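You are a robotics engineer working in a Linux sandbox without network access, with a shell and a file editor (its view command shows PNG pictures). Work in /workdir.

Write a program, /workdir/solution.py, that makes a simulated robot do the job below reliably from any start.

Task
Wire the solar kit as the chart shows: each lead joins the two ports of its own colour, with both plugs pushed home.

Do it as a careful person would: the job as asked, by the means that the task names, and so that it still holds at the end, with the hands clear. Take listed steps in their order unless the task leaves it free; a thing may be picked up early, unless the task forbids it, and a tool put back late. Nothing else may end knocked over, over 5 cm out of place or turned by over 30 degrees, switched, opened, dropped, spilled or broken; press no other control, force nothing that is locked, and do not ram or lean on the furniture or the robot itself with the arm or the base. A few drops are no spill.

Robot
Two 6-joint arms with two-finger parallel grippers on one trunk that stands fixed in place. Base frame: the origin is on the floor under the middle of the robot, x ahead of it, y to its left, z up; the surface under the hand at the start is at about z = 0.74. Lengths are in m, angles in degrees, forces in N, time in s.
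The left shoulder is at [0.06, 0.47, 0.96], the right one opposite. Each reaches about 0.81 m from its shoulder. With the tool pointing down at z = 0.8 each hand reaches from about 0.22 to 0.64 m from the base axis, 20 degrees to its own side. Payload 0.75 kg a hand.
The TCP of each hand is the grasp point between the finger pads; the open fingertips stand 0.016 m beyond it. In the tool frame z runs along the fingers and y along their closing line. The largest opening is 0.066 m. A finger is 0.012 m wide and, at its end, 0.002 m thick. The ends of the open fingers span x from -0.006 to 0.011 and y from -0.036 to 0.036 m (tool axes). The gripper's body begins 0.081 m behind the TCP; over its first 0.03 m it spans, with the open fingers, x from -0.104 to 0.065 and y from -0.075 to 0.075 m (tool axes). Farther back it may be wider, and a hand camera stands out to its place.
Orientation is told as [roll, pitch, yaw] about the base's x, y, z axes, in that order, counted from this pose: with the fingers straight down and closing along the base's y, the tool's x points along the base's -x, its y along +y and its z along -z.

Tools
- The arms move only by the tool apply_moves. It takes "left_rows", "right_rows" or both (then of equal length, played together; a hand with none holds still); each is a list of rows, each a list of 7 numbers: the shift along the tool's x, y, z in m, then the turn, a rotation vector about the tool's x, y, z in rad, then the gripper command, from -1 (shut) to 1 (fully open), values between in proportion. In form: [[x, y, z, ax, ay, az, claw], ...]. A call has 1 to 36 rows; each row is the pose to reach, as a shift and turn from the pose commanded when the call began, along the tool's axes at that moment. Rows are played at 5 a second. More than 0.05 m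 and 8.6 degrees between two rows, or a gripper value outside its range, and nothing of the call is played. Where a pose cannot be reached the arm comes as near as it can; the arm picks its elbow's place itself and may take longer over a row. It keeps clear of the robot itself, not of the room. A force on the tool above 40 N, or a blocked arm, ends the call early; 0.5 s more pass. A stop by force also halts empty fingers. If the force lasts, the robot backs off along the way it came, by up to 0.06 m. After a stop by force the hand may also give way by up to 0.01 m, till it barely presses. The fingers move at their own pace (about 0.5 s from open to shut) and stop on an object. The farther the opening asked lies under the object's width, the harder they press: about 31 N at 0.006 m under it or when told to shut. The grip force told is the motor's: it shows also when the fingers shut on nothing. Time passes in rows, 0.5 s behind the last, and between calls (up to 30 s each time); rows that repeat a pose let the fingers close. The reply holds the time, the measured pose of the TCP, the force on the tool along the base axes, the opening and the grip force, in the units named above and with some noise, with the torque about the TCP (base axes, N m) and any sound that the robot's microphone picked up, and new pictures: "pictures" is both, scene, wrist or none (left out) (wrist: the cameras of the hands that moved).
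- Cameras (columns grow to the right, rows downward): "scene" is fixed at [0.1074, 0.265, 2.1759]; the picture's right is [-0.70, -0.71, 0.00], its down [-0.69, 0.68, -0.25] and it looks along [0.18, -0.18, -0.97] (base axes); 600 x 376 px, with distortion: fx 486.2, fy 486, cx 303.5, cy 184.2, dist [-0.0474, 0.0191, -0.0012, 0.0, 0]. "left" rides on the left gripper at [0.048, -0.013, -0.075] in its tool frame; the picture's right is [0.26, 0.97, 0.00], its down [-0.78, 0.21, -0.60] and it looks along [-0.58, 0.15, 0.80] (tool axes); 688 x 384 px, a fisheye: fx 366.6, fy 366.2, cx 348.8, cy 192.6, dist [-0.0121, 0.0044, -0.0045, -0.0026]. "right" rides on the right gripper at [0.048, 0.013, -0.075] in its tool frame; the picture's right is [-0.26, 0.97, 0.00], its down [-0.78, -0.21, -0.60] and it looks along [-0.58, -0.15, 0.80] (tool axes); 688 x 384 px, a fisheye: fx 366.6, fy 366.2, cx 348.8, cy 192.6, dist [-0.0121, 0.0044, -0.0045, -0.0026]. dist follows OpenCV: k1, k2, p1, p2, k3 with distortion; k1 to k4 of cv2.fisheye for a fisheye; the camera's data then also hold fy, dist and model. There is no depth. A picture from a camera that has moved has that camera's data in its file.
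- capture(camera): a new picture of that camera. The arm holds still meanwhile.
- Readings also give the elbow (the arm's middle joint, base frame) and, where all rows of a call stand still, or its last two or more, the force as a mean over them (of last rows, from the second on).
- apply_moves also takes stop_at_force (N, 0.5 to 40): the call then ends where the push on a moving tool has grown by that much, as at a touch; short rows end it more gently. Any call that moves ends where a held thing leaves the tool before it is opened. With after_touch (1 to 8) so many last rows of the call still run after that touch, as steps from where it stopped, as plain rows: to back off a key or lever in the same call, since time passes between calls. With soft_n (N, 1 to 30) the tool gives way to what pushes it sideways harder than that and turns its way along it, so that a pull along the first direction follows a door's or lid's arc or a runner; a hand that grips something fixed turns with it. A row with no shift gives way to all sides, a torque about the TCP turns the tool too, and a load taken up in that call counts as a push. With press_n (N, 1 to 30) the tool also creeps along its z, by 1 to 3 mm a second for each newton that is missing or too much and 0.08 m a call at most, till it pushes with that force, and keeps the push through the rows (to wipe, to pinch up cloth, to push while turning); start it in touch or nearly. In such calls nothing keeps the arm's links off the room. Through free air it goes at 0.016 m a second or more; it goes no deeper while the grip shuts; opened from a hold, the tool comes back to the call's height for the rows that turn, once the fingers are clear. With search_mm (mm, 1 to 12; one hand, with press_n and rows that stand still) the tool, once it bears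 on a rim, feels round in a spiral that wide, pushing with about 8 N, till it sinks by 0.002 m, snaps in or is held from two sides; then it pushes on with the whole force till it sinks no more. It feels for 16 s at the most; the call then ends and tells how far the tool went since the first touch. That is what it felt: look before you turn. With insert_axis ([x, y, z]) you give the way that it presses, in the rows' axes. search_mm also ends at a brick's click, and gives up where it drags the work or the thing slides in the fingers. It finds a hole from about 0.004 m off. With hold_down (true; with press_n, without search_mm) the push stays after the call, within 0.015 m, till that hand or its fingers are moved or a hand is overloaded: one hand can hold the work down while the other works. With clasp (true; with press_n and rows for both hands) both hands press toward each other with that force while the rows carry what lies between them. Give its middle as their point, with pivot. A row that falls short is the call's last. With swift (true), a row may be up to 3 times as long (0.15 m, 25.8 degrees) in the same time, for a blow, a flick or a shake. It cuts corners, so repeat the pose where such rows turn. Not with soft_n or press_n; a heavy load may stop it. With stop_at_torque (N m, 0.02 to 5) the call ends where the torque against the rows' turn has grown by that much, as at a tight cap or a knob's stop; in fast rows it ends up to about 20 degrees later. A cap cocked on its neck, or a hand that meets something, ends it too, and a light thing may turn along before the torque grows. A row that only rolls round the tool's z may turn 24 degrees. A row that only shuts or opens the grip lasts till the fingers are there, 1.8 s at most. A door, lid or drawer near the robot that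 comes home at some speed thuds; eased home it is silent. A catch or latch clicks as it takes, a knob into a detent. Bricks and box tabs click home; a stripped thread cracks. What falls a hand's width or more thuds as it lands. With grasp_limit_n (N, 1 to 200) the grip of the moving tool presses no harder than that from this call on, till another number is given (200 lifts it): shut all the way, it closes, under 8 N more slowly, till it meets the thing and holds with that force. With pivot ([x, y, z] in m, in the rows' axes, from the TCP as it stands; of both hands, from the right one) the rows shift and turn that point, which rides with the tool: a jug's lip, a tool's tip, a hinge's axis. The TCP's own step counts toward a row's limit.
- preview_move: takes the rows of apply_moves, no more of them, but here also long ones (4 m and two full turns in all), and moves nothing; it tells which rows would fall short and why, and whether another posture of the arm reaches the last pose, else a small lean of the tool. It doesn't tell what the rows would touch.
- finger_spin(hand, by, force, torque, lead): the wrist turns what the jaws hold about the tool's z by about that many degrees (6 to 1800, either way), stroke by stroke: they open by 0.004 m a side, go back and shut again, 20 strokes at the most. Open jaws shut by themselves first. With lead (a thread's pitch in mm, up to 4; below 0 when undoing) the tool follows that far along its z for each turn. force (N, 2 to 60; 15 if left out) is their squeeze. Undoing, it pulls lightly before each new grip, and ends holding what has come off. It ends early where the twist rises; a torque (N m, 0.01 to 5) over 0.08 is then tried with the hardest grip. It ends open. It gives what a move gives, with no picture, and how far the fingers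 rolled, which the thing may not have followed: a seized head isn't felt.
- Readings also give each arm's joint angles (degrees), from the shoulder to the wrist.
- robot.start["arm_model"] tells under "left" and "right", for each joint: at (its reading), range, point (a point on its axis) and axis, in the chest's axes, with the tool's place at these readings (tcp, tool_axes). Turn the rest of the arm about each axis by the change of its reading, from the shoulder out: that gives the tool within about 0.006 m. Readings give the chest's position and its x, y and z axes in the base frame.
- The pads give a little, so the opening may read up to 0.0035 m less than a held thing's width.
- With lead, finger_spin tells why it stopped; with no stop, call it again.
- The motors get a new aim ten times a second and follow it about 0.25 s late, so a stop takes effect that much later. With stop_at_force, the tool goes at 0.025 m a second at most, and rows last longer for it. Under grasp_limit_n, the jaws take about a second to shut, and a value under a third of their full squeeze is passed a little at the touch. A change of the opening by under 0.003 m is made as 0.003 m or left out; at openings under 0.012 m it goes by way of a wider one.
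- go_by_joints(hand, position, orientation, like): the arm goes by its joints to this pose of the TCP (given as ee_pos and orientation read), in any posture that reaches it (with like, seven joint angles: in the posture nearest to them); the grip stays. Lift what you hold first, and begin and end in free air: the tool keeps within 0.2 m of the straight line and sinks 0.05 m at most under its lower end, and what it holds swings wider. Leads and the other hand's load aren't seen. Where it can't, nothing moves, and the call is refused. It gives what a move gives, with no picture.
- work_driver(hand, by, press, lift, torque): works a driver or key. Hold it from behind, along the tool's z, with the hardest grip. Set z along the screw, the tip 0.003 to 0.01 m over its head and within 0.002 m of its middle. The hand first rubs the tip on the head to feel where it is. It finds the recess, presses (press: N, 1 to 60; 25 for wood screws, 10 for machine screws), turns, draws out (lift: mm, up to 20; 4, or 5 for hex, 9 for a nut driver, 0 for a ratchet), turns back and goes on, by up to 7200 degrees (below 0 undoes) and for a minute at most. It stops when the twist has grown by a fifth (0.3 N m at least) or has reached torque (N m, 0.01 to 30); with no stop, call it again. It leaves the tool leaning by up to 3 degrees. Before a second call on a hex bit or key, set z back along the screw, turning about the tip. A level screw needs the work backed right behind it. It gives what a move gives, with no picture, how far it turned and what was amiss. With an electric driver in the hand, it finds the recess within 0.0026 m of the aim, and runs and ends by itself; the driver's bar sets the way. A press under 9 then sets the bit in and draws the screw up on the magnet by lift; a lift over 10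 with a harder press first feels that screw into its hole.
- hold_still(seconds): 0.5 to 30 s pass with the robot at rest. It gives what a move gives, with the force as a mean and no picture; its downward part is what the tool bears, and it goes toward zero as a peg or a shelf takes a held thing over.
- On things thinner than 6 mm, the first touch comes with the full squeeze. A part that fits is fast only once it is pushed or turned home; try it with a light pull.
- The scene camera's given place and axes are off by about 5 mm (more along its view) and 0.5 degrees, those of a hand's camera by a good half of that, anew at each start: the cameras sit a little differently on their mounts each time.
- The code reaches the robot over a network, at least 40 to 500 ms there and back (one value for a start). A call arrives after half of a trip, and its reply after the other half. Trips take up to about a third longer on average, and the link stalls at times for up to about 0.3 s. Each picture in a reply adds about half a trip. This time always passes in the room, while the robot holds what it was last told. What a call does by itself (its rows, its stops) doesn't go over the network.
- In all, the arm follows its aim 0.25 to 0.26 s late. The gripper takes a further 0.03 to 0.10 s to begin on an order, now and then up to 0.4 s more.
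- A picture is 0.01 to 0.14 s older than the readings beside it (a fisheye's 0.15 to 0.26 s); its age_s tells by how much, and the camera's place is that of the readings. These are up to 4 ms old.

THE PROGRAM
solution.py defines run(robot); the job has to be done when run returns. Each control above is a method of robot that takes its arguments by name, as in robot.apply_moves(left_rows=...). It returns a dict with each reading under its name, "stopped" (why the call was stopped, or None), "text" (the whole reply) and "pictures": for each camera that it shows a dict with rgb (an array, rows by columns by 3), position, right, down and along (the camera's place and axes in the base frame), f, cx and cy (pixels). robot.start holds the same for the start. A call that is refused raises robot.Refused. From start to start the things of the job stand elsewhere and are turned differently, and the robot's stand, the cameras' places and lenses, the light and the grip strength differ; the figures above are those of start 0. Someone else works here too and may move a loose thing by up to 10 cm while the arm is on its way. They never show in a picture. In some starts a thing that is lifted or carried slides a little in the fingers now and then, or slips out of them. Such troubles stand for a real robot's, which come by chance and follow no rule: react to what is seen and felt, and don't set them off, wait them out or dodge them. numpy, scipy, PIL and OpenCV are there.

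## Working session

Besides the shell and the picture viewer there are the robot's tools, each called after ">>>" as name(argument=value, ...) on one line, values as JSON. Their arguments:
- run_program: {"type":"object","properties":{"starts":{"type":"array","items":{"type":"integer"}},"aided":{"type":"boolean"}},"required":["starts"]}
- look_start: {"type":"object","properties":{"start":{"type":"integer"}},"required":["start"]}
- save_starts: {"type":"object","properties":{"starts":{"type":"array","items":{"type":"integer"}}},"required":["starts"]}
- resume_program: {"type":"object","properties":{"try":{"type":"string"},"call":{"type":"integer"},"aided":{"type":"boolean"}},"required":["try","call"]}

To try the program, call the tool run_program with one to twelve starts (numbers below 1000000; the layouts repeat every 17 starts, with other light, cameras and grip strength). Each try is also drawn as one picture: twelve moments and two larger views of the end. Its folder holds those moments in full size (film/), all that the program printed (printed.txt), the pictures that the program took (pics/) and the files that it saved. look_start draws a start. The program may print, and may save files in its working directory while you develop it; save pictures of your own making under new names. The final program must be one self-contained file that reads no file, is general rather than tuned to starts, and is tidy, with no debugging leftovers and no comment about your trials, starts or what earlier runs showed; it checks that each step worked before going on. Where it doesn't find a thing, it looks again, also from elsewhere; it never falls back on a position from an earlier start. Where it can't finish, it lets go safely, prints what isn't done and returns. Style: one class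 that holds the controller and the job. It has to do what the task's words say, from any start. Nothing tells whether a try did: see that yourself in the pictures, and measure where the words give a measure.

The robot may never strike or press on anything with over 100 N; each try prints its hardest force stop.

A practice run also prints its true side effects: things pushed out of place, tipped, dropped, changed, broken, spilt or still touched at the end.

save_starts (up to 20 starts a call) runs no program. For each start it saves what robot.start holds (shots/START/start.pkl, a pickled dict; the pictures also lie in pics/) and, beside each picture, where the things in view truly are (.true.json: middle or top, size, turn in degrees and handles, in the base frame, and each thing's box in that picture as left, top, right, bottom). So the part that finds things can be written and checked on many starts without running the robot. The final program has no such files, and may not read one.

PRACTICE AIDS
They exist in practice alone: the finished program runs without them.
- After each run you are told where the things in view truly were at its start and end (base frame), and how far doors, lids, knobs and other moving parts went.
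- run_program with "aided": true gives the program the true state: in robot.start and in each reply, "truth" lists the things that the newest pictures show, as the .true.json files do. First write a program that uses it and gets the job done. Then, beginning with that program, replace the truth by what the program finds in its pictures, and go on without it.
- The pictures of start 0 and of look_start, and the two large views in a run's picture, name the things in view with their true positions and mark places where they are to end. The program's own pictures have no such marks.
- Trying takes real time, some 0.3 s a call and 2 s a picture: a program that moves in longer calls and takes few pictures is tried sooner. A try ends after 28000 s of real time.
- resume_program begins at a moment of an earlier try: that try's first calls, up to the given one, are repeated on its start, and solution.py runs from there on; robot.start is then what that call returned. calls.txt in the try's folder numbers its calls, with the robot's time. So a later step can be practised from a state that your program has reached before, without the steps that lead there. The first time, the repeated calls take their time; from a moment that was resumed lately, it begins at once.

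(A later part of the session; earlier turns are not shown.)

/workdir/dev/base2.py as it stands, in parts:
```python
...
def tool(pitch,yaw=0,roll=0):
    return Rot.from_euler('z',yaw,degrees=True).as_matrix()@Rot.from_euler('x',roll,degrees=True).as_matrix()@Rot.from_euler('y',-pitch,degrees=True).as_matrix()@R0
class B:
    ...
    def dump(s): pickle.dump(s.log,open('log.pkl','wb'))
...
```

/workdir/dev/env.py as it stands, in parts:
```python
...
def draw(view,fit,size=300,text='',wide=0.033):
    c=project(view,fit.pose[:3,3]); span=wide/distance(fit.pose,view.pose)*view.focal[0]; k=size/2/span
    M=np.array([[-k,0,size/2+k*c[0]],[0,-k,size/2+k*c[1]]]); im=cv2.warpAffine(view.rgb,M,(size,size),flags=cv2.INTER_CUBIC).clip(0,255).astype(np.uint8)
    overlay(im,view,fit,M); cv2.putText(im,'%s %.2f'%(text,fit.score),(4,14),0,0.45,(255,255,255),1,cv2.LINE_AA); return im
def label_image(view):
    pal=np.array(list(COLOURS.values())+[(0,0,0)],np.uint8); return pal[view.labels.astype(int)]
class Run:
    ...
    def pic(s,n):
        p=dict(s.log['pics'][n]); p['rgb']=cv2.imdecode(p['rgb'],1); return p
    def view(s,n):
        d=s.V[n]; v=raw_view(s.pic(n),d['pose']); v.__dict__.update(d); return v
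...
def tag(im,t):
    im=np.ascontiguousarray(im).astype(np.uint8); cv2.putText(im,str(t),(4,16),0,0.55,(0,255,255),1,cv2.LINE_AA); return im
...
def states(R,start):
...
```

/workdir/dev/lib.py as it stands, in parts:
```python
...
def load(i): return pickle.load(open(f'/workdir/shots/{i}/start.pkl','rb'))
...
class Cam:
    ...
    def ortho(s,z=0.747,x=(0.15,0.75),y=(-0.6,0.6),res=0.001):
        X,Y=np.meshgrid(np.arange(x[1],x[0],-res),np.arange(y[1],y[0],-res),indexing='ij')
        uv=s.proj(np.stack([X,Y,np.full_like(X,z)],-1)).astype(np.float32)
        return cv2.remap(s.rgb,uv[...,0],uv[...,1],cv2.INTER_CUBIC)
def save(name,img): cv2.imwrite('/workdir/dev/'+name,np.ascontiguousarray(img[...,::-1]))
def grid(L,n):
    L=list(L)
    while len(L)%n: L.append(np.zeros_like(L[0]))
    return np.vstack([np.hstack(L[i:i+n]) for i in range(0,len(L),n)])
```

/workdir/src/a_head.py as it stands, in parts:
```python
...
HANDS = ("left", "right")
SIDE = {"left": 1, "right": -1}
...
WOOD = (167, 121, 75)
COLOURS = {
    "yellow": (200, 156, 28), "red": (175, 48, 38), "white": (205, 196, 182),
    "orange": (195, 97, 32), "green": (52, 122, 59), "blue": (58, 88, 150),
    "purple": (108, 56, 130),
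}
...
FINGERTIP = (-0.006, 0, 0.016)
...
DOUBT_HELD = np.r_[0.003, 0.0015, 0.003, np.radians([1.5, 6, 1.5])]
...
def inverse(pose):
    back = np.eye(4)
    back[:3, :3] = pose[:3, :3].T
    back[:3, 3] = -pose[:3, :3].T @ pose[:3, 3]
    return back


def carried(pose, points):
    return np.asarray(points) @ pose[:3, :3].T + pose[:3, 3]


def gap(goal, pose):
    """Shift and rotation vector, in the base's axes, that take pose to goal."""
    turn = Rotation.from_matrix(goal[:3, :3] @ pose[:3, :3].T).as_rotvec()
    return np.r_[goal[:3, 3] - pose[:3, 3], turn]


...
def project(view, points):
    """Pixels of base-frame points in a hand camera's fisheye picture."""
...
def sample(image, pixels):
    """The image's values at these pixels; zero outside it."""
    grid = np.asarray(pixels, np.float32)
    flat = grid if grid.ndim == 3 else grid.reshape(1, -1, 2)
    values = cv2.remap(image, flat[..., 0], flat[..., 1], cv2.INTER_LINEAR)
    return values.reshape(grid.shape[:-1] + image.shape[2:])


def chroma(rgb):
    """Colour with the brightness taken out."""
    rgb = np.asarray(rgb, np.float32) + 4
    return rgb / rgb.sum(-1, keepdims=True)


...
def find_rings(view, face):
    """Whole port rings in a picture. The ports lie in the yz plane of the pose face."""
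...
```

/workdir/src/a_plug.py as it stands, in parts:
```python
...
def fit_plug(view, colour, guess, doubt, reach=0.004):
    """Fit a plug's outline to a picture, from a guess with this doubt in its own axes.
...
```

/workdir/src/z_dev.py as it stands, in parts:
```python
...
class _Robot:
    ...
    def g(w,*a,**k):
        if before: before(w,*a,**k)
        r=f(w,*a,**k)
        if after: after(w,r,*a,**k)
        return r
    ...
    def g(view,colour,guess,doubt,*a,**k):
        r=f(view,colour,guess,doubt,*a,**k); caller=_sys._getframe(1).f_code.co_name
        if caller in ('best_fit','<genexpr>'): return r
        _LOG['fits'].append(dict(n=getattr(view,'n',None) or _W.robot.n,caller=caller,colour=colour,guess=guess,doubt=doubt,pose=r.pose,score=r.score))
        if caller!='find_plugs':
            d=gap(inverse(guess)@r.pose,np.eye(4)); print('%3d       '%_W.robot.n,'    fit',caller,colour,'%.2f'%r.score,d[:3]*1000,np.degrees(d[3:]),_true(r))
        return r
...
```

```bash
cd /workdir && cat > dev/t.py <<'E'
exec(open('/workdir/dev/env.py').read())
R=Run('013_start11')
ims=[tag(Cam(R.pic(n)).ortho(x=(0.2,0.6),y=(-0.55,0.55),res=0.0016),n) for n in (32,140,182,197,299,452,499,567)]
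save('o.png',grid(ims,2))
ims=[tag(R.pic(n)['rgb'][::-1,::-1],n) for n in (303,305,403,405)]
save('o2.png',grid(ims,2))
E
python dev/t.py
```

```text
Traceback (most recent call last):
  File "/workdir/dev/t.py", line 5, in <module>
    ims=[tag(R.pic(n)['rgb'][::-1,::-1],n) for n in (303,305,403,405)]
             ~~~~~^^^
  File "<string>", line 26, in pic
KeyError: 305
```

View /workdir/dev/o.png

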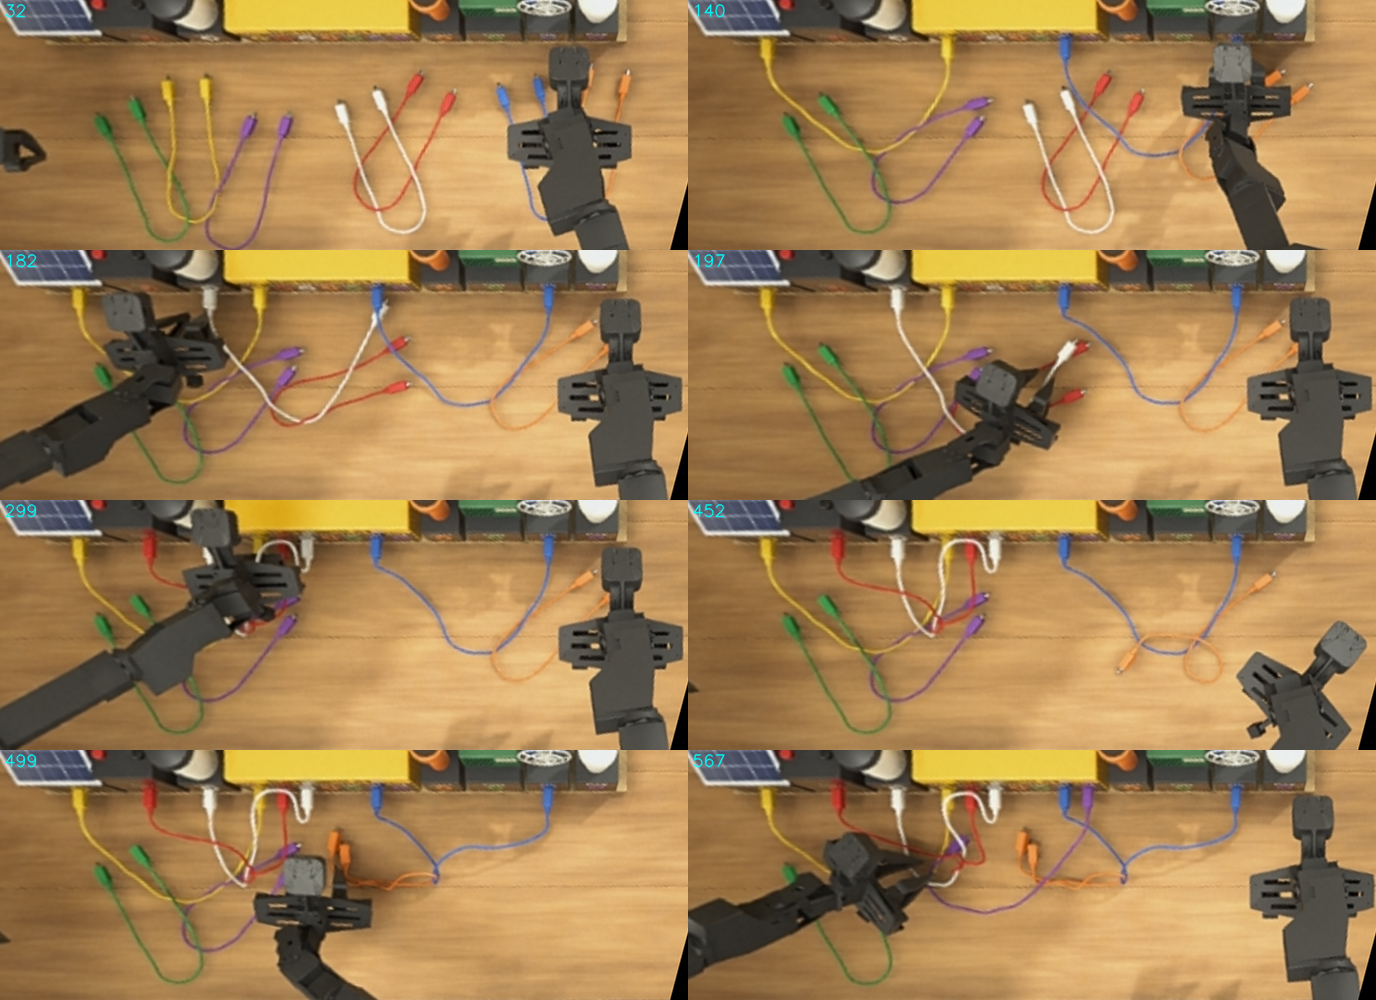

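View /workdir/dev/o2.png

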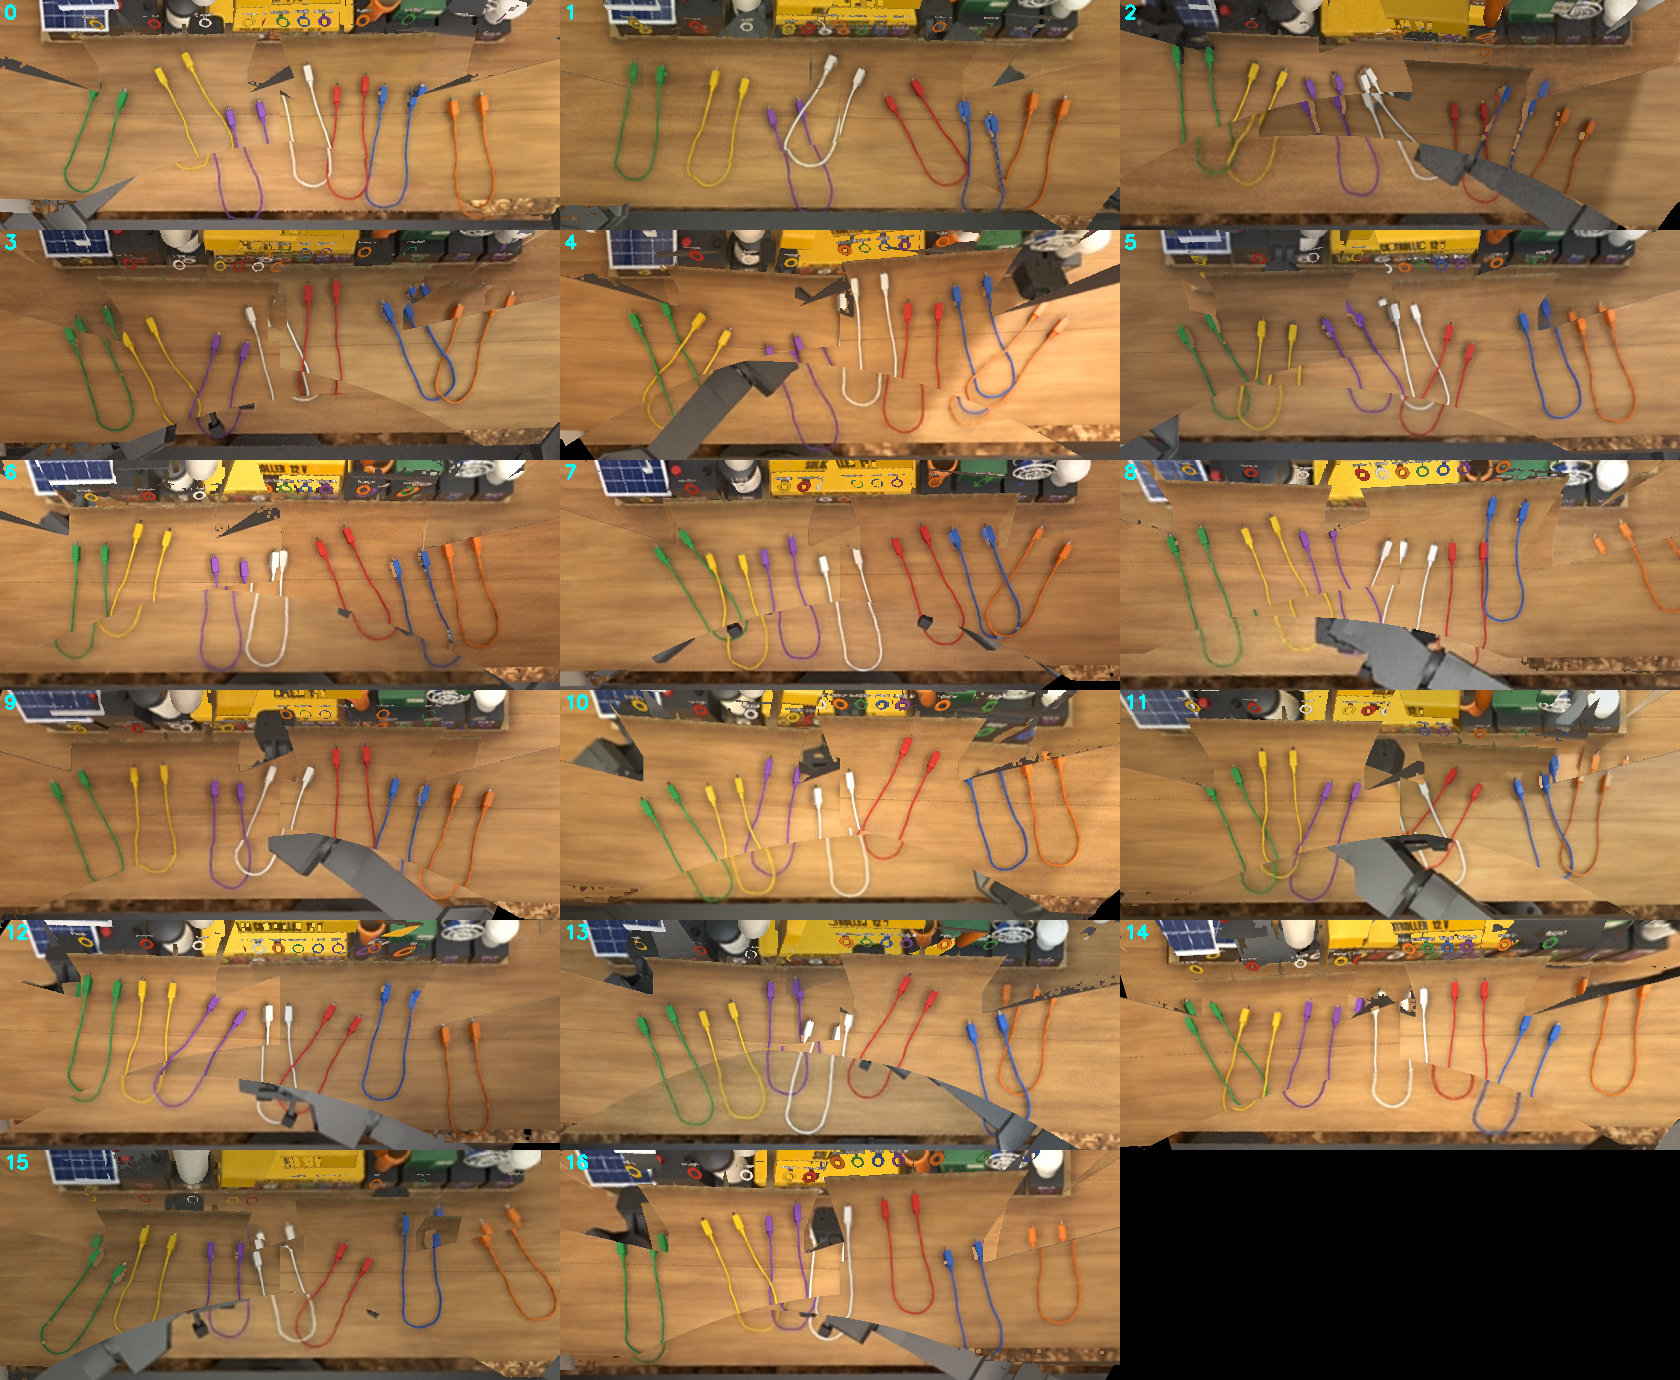

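```bash
cd /workdir && cat > dev/t.py <<'E'
exec(open('/workdir/dev/env.py').read())
ims=[]
for name in ('013_start3','013_start11'):
    R=Run(name)
    for e in R.log['events']:
        v=R.view(e['n']); believed=e['tool']@inverse(e['hold'])
        f=fit_plug(v,e['colour'],believed,DOUBT_HELD)
        H=inverse(e['home']); 
        rings=[r for r in find_rings(v,v.face)]
        d=gap(H@believed,np.eye(4)); g=gap(H@f.pose,np.eye(4))
        tip=carried(H@e['tool'],FINGERTIP)
        print(name[-2:],e['n'],e['hand'][0],e['colour'][:3],'%4.0f'%(e['home'][1,3]*1000),'believed',(d[:3]*1000).round(1),np.degrees(d[3:]).round(0),'fit %.2f'%f.score,(g[:3]*1000).round(1),np.degrees(g[3:]).round(0),'tip',(tip*1000).round(1))
        ims.append(draw(v,Record(pose=e['home'],score=f.score),260,'%s %d'%(name[-2:],e['n']),0.026))
save('o.png',grid(ims[:18],6))
E
python dev/t.py; grep -E "measure_hold|INSERT" runs/013_start11/printed.txt | cut -c1-130 | head -24
```

```text
t3 55 l yel  103 believed [ 2.9  0.3 -0.3] [-0.  0.  0.] fit 0.81 [1.3 0.3 0.1] [0. 1. 0.] tip [14.2 -1.1  7.4]
t3 124 r blu  -77 believed [ 5.1 -0.9 -0.7] [ 0. -0. -0.] fit 0.74 [ 1.9 -0.2  0.4] [0. 2. 0.] tip [14.3 -0.2  8.9]
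t3 193 l whi  180 believed [1.5 0.1 1.1] [-0.  0.  0.] fit 0.64 [ 0.5 -0.1  3.6] [  2. -12.  -1.] tip [13.  -1.2  8.5]
t3 221 r whi   31 believed [ 2.3  0.8 -0.5] [ 0.  0. -0.] fit 0.83 [ 1.7  1.1 -0.1] [0. 0. 0.] tip [12.2  0.6  7.3]
t3 278 l red  271 believed [ 2.7 -1.2  0.1] [-0.  0.  0.] fit 0.86 [1.3 0.4 0.7] [-0.  3. -1.] tip [14.5 -1.2  8.5]
t3 333 l red   67 believed [4.6 1.5 1.1] [0. 0. 0.] fit 0.87 [0.2 0.6 0.8] [ 1.  3. -1.] tip [14.2 -0.9  8.9]
t3 361 r ora -181 believed [2.4 0.3 1.4] [ 0.  0. -0.] fit 0.95 [0.5 0.  1.4] [ 1.  4. -2.] tip [ 4.2 -0.1 10. ]
t3 387 r ora   -5 believed [ 2.5  0.2 -0.2] [-0.  0.  0.] fit 0.83 [0.7 0.4 0.1] [0. 0. 0.] tip [12.2  0.1  6.7]
t3 518 r pur -114 believed [ 0.   0.  -0.8] [ 0. -0. -0.] fit 0.81 [ 0.9  0.1 -0.7] [-1. -1. -1.] tip [ 7.6 -0.   1.4]
t3 590 r gre -261 believed [ 1.7  0.4 -0.3] [ 1.  0. -0.] fit 0.82 [1.7 0.4 0.8] [ 1.  2. -0.] tip [14.2  0.3  8.3]
11 55 l yel  382 believed [1.6 0.5 0.8] [-0.  0.  0.] fit 0.81 [-0.5 -0.1  1.5] [-1.  3.  0.] tip [10.9  0.1  8.1]
11 81 l yel  105 believed [ 3.1  0.4 -0.1] [-0.  0. -0.] fit 0.84 [1.3 0.1 0.4] [-1.  1.  0.] tip [13.   0.3  7.3]
11 109 r blu  -76 believed [ 4.2 -0.3  0.3] [ 0.  0. -0.] fit 0.74 [ 2.4 -0.6  0.8] [0. 3. 0.] tip [15.7 -0.9  9.9]
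11 151 r blu -341 believed [ 2.7 -0.4 -0.2] [ 0.  0. -0.] fit 0.83 [3.2 0.  0.1] [ 0.  2. -1.] tip [14.1 -0.4  7.7]
11 178 l whi  182 believed [0.7 0.5 1.3] [ 0.  0. -0.] fit 0.87 [1.1 0.6 0.6] [-1.  2.  0.] tip [8.9 0.3 9.3]
11 222 l whi   33 believed [ 1.2  0.7 -0.2] [ 0.  0. -0.] fit 0.81 [0.7 0.8 0.1] [-0.  0. -0.] tip [16.1  0.7  4.2]
11 268 l red  274 believed [ 3.7 -0.3 -0.1] [-0. -0.  0.] fit 0.84 [ 1.1 -0.5  1.4] [-0.  3.  0.] tip [15.4 -0.2  4.9]
11 295 l red   69 believed [ 1.7 -0.5 -0.2] [ 0.  0. -0.] fit 0.91 [-0.3 -0.1  1. ] [1. 2. 1.] tip [16.1  0.3 -0.1]
11 544 r pur -111 believed [ 4.6 -0.3  0.2] [ 0. -0. -0.] fit 0.75 [0.8 0.  1.4] [0. 4. 0.] tip [13.8 -1.   6.9]
 40    56 INSERT left yellow 382 roll 10 worth 10.5
 42            fit measure_hold yellow 0.85 [ 2.5  0.6 -0.4] [ 0.7 -0.3 -0.6] true[-2.  2.  1.] yaw+0 tilt90
 67    93 INSERT left yellow 105 roll 0 worth 12.0
 69            fit measure_hold yellow 0.83 [ 1.7  0.3 -0.4] [ 0.4 -1.1 -1. ] true[-2.  2.  1.] yaw+1 tilt90
 93   130 INSERT right blue -75 roll 0 worth 12.0
 96            fit measure_hold blue 0.81 [ 1.6  0.5 -1.2] [-1.2  0.2 -0.6] 
121   172 INSERT right blue -341 roll 0 worth 12.0
123            fit measure_hold blue 0.71 [ 1.5  0.3 -0.6] [-0.7 -0.4 -0.6] true[-2.  4.  1.] yaw+1 tilt89
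164   232 INSERT left white 181 roll 0 worth 12.0
166            fit measure_hold white 0.88 [ 2.8  0.2 -0.4] [-0.5  0.7 -0.7] true[ 0.  3. -0.] yaw-0 tilt90
192   276 INSERT left white 32 roll 0 worth 12.0
207   304 INSERT left white 32 roll 0 worth 12.0
209            fit measure_hold white 0.84 [-2.6  0.1  3.2] [-0.6 -2.8 -0.5] true[0. 3. 1.] yaw-0 tilt93
237   354 INSERT left red 274 roll 0 worth 12.0
239            fit measure_hold red 0.88 [ 1.5  0.3 -0.4] [ 0.4 -0.1 -0.6] true[-1.  2.  1.] yaw-0 tilt90
280   409 INSERT left red 69 roll 0 worth 12.0
282            fit measure_hold red 0.81 [-2.8 -0.6  4. ] [ 0.9 -9.7 -0.9] true[-1.  3.  1.] yaw-75 tilt100
416            fit measure_hold orange 0.68 [-13.   -0.5  -4.3] [ 1.1 20.2 -2.7] true[ 4.  4. -4.] yaw+2 tilt89
469            fit measure_hold orange 0.90 [-9.4 -0.6 -0.9] [ 1.2 -0.6 -2.8] true[ 4.  4. -1.] yaw+3 tilt89
482   718 INSERT right orange -3 roll 10 worth 10.5
484            fit measure_hold orange 0.72 [-9.3  0.1 -0.1] [-0.1  1.9  2.8] true[-2.  4.  1.] yaw-0 tilt87
495            fit measure_hold orange 0.70 [-7.2  1.7  2.9] [-1.2  2.9 -4. ] true[ 5.  3. -2.] yaw+3 tilt89
515            fit measure_hold purple 0.78 [ 0.7  1.1 -1.2] [0.8 0.8 0.2] 
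529   804 INSERT right purple -111 roll 0 worth 12.0
```

View /workdir/dev/o.png

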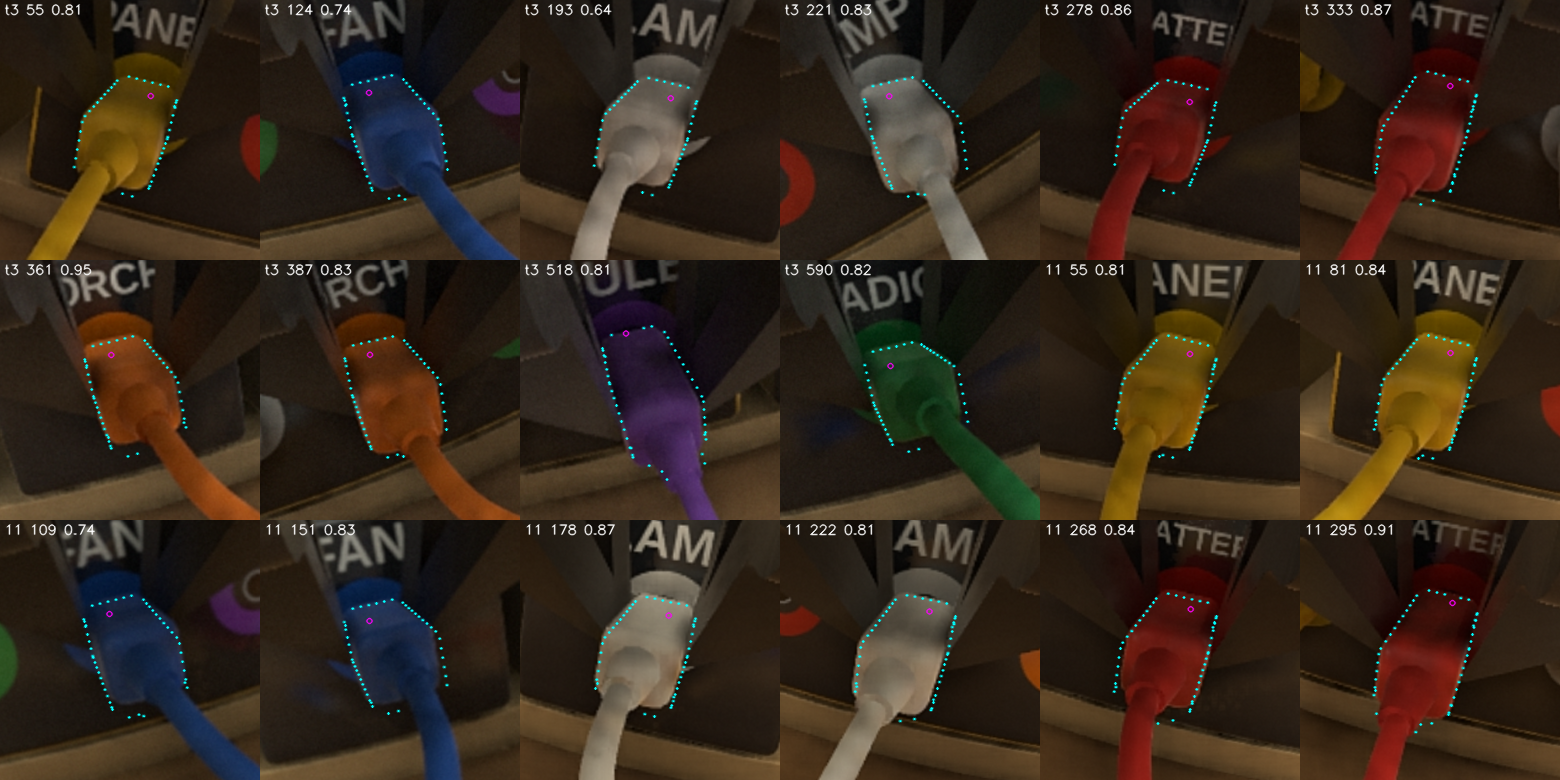

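```bash
cd /workdir && cat > dev/t.py <<'E'
exec(open('/workdir/dev/env.py').read())
ims=[]
for name,n in (('013_start3',23),('013_start11',29)):
    R=Run(name); v=R.view(n); s=SIDE[v.hand]
    X,Z=np.meshgrid(np.arange(0.03,-0.02,-0.0001),np.arange(-0.025,0.025,0.0001),indexing='ij')
    P=carried(v.tool,np.stack([X,np.full_like(X,s*0.033),Z],-1))
    im=(255*(sample(v.rgb,project(v,P))/255)**0.6).astype(np.uint8)
    for x in np.arange(-0.015,0.03,0.005):
        for z in np.arange(-0.02,0.025,0.005):
            cv2.circle(im,(int((z+0.025)*1e4),int((0.03-x)*1e4)),3 if abs(x)+abs(z)<1e-6 else 1,(0,255,255),-1)
    ims.append(tag(im,v.hand+' x up, z right, 5mm'))
save('o.png',grid(ims,2))
E
python dev/t.py
```

```text
(no output)
```

View /workdir/dev/o.png

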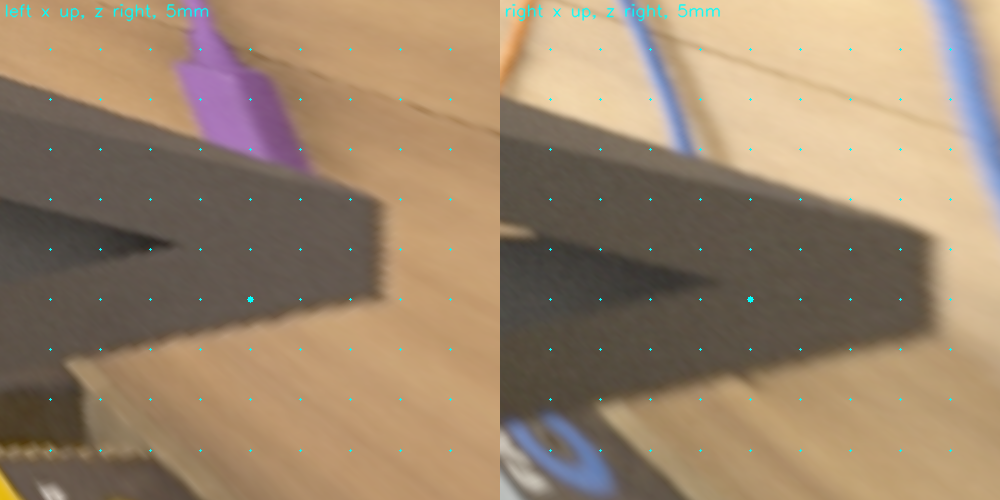

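```bash
cd /workdir && cat > dev/t.py <<'E'
exec(open('/workdir/dev/env.py').read())
R=Run('013_start11')
ims=[]
for n in (303,372,423):
    v=R.view(n); ims+=[tag(v.rgb[::-1,::-1],n),tag(label_image(v)[::-1,::-1],n)]
save('o.png',grid(ims,2))
E
python dev/t.py
```

```text
(no output)
```

View /workdir/dev/o.png

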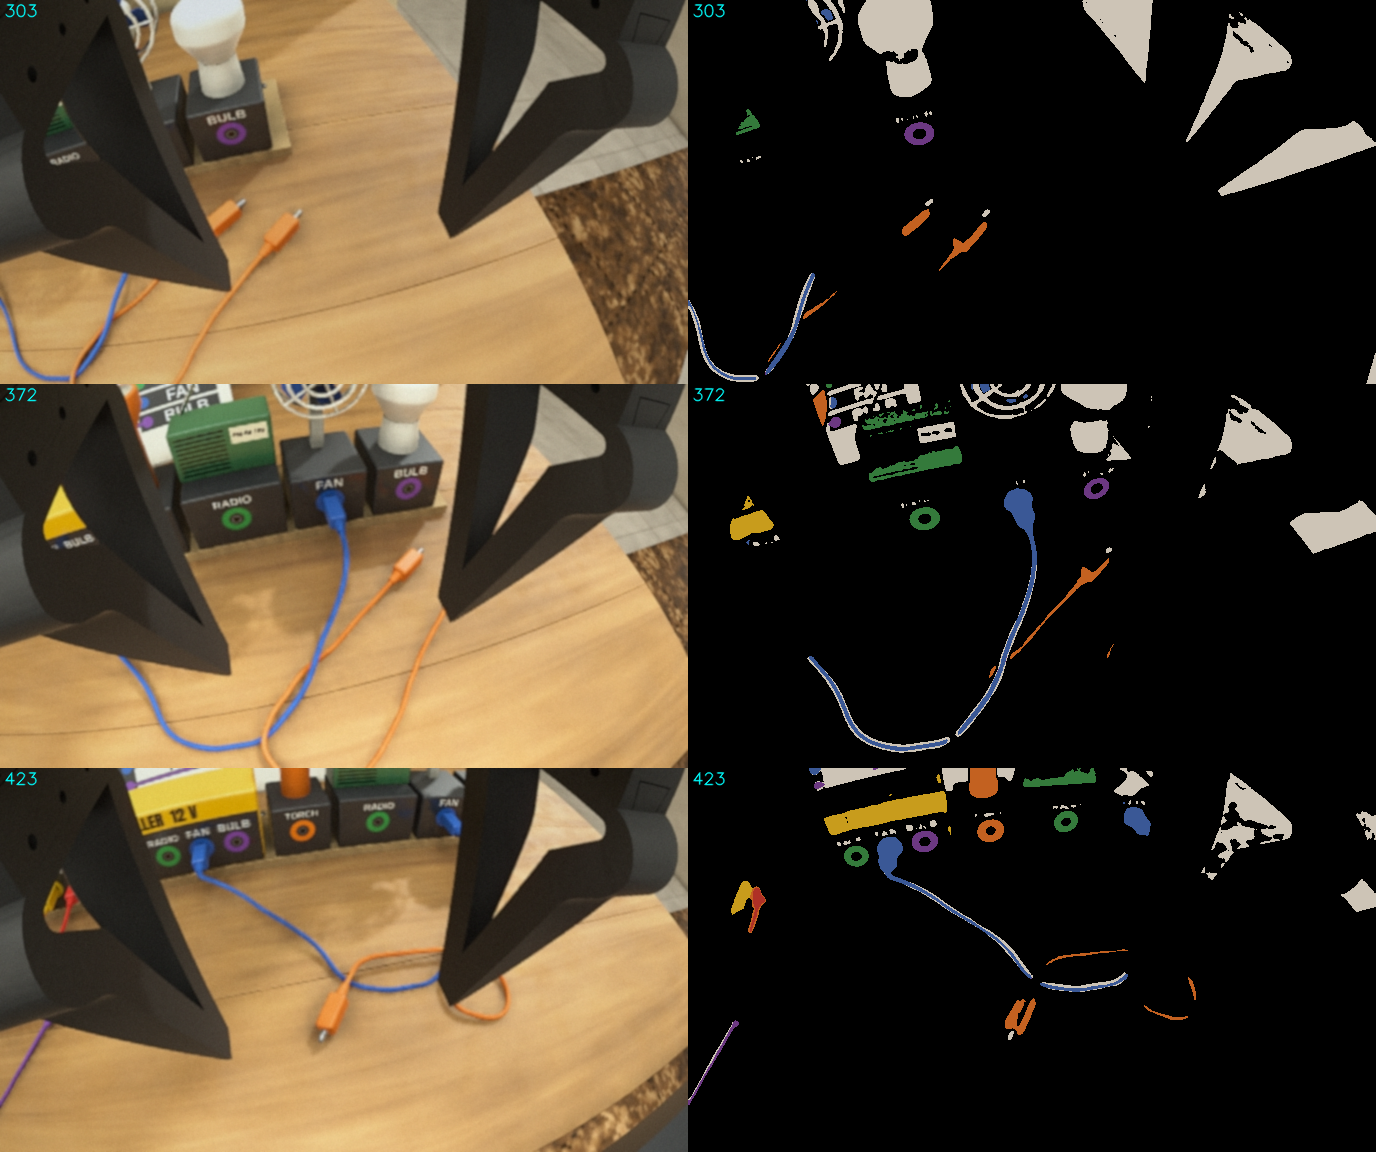

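```bash
cd /workdir && cat dev/colstat.py | head -40; ls shots/0 shots/0/pics; python -c "
import json;d=json.load(open('/workdir/shots/11/pics/000_right.true.json'));print(str(d)[:900])"
```

```text
from lib import *
import glob
rows=[]
for i in range(37):
    s=load(i)
    for hand in ('left','right'):
        f=glob.glob(f'../shots/{i}/pics/*{hand}*.true.json')[0]; T=json.load(open(f))['things']
        p=s['pictures'][hand]; c=Cam(p); rgb=p['rgb'].astype(float)
        o=c.ortho(0.74,(0.27,0.48),(-0.45,0.45),0.003).reshape(-1,3).astype(float); o=o[o.sum(1)>60]
        wood=np.median(o,0)
        for t in T:
            if t['name'].endswith('plug') and 'box' in t:
                l,tp,r,b=t['box']; u,v=int(round((l+r)/2)),int(round((tp+b)/2))
                if 5<u<683 and 5<v<379:
                    col=np.median(rgb[v-2:v+3,u-1:u+2].reshape(-1,3),0)
                    rows.append((i,hand,t['name'].split()[0],col,wood))
pickle.dump(rows,open('colstat.pkl','wb'))
for name in ['white','yellow','orange','red','green','blue','purple','wood']:
    C=np.array([r[3] for r in rows if r[2]==name]) if name!='wood' else np.array([r[4] for r in rows])
    if not len(C): continue
    C=C[C.max(1)>50]
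    hsv=cv2.cvtColor(np.float32(C[None]),cv2.COLOR_RGB2HSV)[0]; hsv[:,0]=(hsv[:,0]+30)%360-30
    print(name,len(C),[np.round(np.percentile(hsv[:,k],[1,10,50,90,99]),2).tolist() for k in range(3)])
img=np.full((900,1400,3),128,np.uint8)
def pos(c):
    l=np.log(np.array(c)+4); return int(500+(l[0]-l[1])*450), int(650+(l[2]-l[1])*260)
for r in rows:
    if r[3].max()>50: cv2.circle(img,pos(r[3]),3,tuple(int(x) for x in r[3]),-1)
    cv2.circle(img,pos(r[4]),4,(0,0,0),1)
save('o.png',img)
shots/0:
pics
start.pkl

shots/0/pics:
000_left.json
000_left.png
000_left.true.json
000_right.json
000_right.png
000_right.true.json
000_scene.json
000_scene.png
000_scene.true.json
{'time_s': 0.0, 'things': [{'name': 'yellow lead', 'centre': [0.337, 0.234, 0.745], 'corners': [[0.266, 0.264, 0.746], [0.26, 0.21, 0.747], [0.441, 0.209, 0.747], [0.438, 0.268, 0.747]], 'top_z': 0.747, 'box': [588, -129, 740, 92]}, {'name': 'yellow plug', 'centre': [0.46, 0.27, 0.747], 'size': [0.014, 0.014, 0.05], 'yaw': -84.0, 'tilt': 90, 'foot_top_z': [0.74, 0.754], 'box': [675, 51, 698, 95]}, {'name': 'yellow plug', 'centre': [0.463, 0.21, 0.747], 'size': [0.014, 0.014, 0.05], 'yaw': -87.0, 'tilt': 90, 'foot_top_z': [0.74, 0.754], 'box': [646, 55, 669, 99]}, {'name': 'red lead', 'centre': [0.347, -0.085, 0.744], 'corners': [[0.27, -0.073, 0.746], [0.419, -0.164, 0.747], [0.45, -0.11, 0.747], [0.3, -0.024, 0.744]], 'top_z': 0.747, 'box': [359, -86, 498, 102]}, {'name': 'red plug', 'centre': [0.47, -0.122, 0.747], 'size': [0.014, 0.014, 0.05], 'yaw': -121.0, 'tilt': 90, 'foot_top_z': 
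```

```bash
cd /workdir && cat > dev/colstat2.py <<'E'
exec(open('/workdir/dev/env.py').read())
import json
rows=[];crops=[]
def collect(tagname,p,T):
    rgb=cv2.GaussianBlur(np.float32(p['rgb']),(0,0),0.7)
    for t in T:
        if t['name'].endswith('plug') and 'box' in t and t['centre'][2]<0.756:
            l,tp,r,b=t['box']; u,v=int(round((l+r)/2)),int(round((tp+b)/2))
            if 30<u<658 and 30<v<354:
                col=np.median(rgb[v-2:v+3,u-1:u+2].reshape(-1,3),0)
                o=rgb[v-30:v+31,u-30:u+31].reshape(-1,3); o=o[np.linalg.norm(chroma(o)-chroma(WOOD),axis=1)<0.09]
                if len(o)>1500 and col.max()>60:
                    rows.append((tagname,t['name'].split()[0],col,np.median(o,0),o[np.random.randint(len(o),size=12)]))
                    if t['name'][0]=='o': crops.append(p['rgb'][v-30:v+30,u-30:u+30])
for i in range(37):
    s=load(i)
    for hand in HANDS: collect(i,s['pictures'][hand],json.load(open(f'/workdir/shots/{i}/pics/000_{hand}.true.json'))['things'])
for name in ('013_start3','013_start11'):
    R=Run(name)
    for n,v in R.V.items():
        if v['caller'] in('scan','pick'): p=R.pic(n); collect(name,p,p['truth'])
pickle.dump(rows,open('/workdir/dev/colstat2.pkl','wb')); print(len(rows),len(crops),{c:sum(r[1]==c for r in rows) for c in COLOURS})
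img=np.full((700,1400,3),128,np.uint8)
def pos(c,w):
    l=np.log((np.array(c)+4)/(w+4)); return int(300+(l[0]-l[1])*300), int(400+(l[2]-l[1])*220)
def pos2(c,w):
    l=np.log((np.array(c)+4)/(w+4)); return int(950+(l[0]-l[1])*400), int(350-l[0]*400)
for r in rows:
    for o in r[4]:
        for f in (pos,pos2): cv2.circle(img,f(o,r[3]),1,(0,0,0),-1)
for r in rows:
    for f in (pos,pos2): cv2.circle(img,f(r[2],r[3]),2,tuple(int(x) for x in COLOURS[r[1]]),-1)
save('o.png',img)
E
python dev/colstat2.py
```

```text
495 51 {'yellow': 122, 'red': 131, 'white': 118, 'orange': 51, 'green': 70, 'blue': 3, 'purple': 0}
```

View /workdir/dev/o.png

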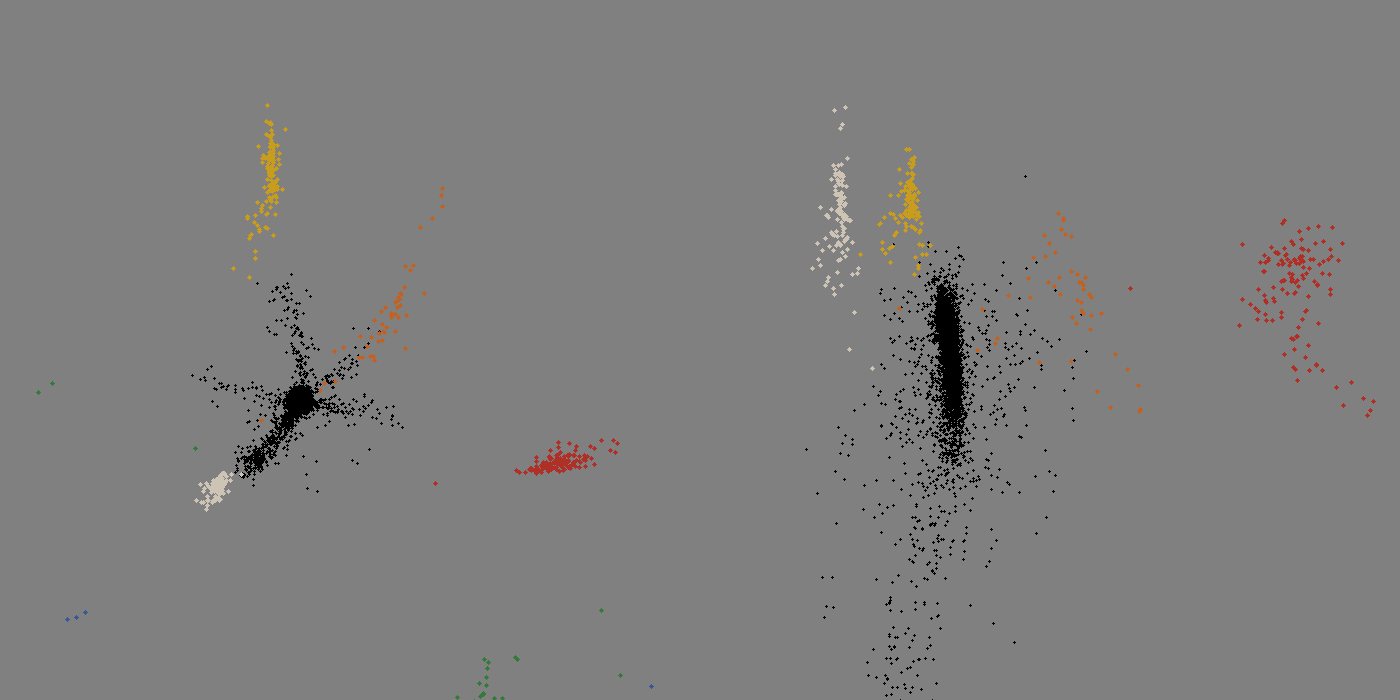

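```bash
cd /workdir && cat > dev/t.py <<'E'
exec(open('/workdir/dev/env.py').read())
for name,st in (('013_start3',3),('013_start11',11)):
    R=Run(name); S=states(R,st)
    calls=R.log['calls']
    for hand in HANDS:
        L=[s for s in S if s.hand==hand]; rows=[]
        for a,b in zip(L,L[1:]):
            step=b.q-a.q; d=np.linalg.norm(b.tool[:3,3]-a.tool[:3,3])
            if b.whole and 0.002<d<0.04 and b.rows<=6 and b.tool[0,3]<0.505 and np.abs(b.dq).max()<0.1: rows.append((step,b.dq,b.tau,b.q))
        step,dq,tau,q=map(np.array,zip(*rows)); print(name,hand,len(step))
        for j in range(6):
            m=np.abs(step[:,j])>np.radians(0.25); sg=np.sign(step[m,j]); A=np.c_[sg,np.ones(m.sum())]
            c=np.linalg.lstsq(A,np.degrees(dq[m,j]),rcond=None)[0]; r=np.degrees(dq[m,j])-A@c
            c2=np.linalg.lstsq(A,tau[m,j],rcond=None)[0]; r2=tau[m,j]-A@c2
            B=np.c_[dq[:,j],np.ones(len(dq))]; c3=np.linalg.lstsq(B,tau[:,j],rcond=None)[0]
            print('  j%d n%3d dq: fric %.2f off %.2f res %.2f (sd %.2f)| tau: fric %.2f off %.2f res %.2f | K %.0f off %.2f res %.2f'%(j,m.sum(),*c,r.std(),np.degrees(dq[m,j]).std(),*c2,r2.std(),*c3,(tau[:,j]-B@c3).std()))
E
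python dev/t.py
```

```text
013_start3 left 52
  j0 n 41 dq: fric 0.07 off -0.07 res 0.22 (sd 0.22)| tau: fric -0.37 off 0.37 res 0.57 | K 33 off 0.72 res 0.57
  j1 n 48 dq: fric 0.14 off -0.04 res 0.30 (sd 0.30)| tau: fric 0.49 off 0.13 res 0.55 | K 18 off 0.52 res 0.66
  j2 n 50 dq: fric 0.08 off -0.23 res 0.30 (sd 0.30)| tau: fric 0.01 off -2.18 res 0.75 | K 83 off -1.69 res 0.74
  j3 n 48 dq: fric 0.40 off 0.26 res 1.04 (sd 1.12)| tau: fric 0.03 off -0.32 res 0.21 | K 2 off -0.31 res 0.21
  j4 n 34 dq: fric 0.19 off -0.09 res 0.30 (sd 0.34)| tau: fric 0.23 off -1.18 res 0.83 | K 58 off -1.09 res 0.76
  j5 n 46 dq: fric 0.37 off 0.00 res 1.03 (sd 1.09)| tau: fric -0.06 off -0.01 res 0.05 | K -1 off -0.01 res 0.08
013_start3 right 124
  j0 n104 dq: fric -0.05 off -0.19 res 0.69 (sd 0.69)| tau: fric -0.29 off 0.08 res 1.16 | K 61 off 0.50 res 0.85
  j1 n 91 dq: fric 1.18 off -0.84 res 0.55 (sd 0.69)| tau: fric 0.29 off 0.37 res 1.32 | K 85 off 0.12 res 1.22
  j2 n120 dq: fric 0.49 off -0.05 res 0.45 (sd 0.50)| tau: fric 2.95 off -0.28 res 2.19 | K 219 off -1.02 res 1.77
  j3 n 96 dq: fric -0.02 off 0.24 res 0.91 (sd 0.91)| tau: fric -0.04 off -0.39 res 0.41 | K 15 off -0.46 res 0.36
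  j4 n 71 dq: fric 0.07 off -0.11 res 0.42 (sd 0.43)| tau: fric -0.44 off -1.08 res 1.49 | K 65 off -0.94 res 1.37
  j5 n106 dq: fric -0.09 off -0.10 res 0.73 (sd 0.74)| tau: fric -0.05 off -0.00 res 0.07 | K 0 off 0.01 res 0.08
013_start11 left 67
  j0 n 49 dq: fric 0.17 off 0.08 res 0.33 (sd 0.34)| tau: fric -0.29 off 0.43 res 0.64 | K 41 off 0.62 res 0.63
  j1 n 57 dq: fric -0.14 off 0.61 res 0.36 (sd 0.36)| tau: fric -0.00 off 0.86 res 0.71 | K -22 off 1.00 res 0.68
  j2 n 61 dq: fric -0.30 off -0.66 res 0.42 (sd 0.43)| tau: fric 0.18 off -2.09 res 0.63 | K 8 off -2.09 res 0.79
  j3 n 57 dq: fric -0.17 off 0.20 res 1.04 (sd 1.06)| tau: fric -0.01 off -0.27 res 0.18 | K 2 off -0.30 res 0.18
  j4 n 42 dq: fric 0.25 off 0.30 res 0.38 (sd 0.44)| tau: fric -0.32 off -1.33 res 0.73 | K 9 off -1.10 res 0.87
  j5 n 64 dq: fric 0.02 off -0.09 res 0.84 (sd 0.84)| tau: fric -0.05 off -0.01 res 0.05 | K -0 off 0.00 res 0.07
013_start11 right 58
  j0 n 47 dq: fric 0.19 off -0.09 res 0.29 (sd 0.31)| tau: fric -0.23 off -0.06 res 0.88 | K 41 off 0.30 res 0.87
  j1 n 48 dq: fric 0.65 off -0.51 res 0.59 (sd 0.73)| tau: fric 0.14 off 0.45 res 1.20 | K 24 off 0.58 res 1.14
  j2 n 50 dq: fric 0.28 off -0.19 res 0.30 (sd 0.38)| tau: fric 3.16 off 0.30 res 1.41 | K 286 off 0.18 res 1.97
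  j3 n 44 dq: fric 0.04 off -0.13 res 0.53 (sd 0.53)| tau: fric -0.10 off -0.29 res 0.37 | K 19 off -0.23 res 0.31
  j4 n 42 dq: fric -0.02 off 0.08 res 0.46 (sd 0.46)| tau: fric -1.18 off -0.88 res 1.68 | K 61 off -0.83 res 1.80
  j5 n 53 dq: fric 0.10 off -0.22 res 0.57 (sd 0.57)| tau: fric -0.03 off -0.01 res 0.07 | K 1 off -0.01 res 0.08
```

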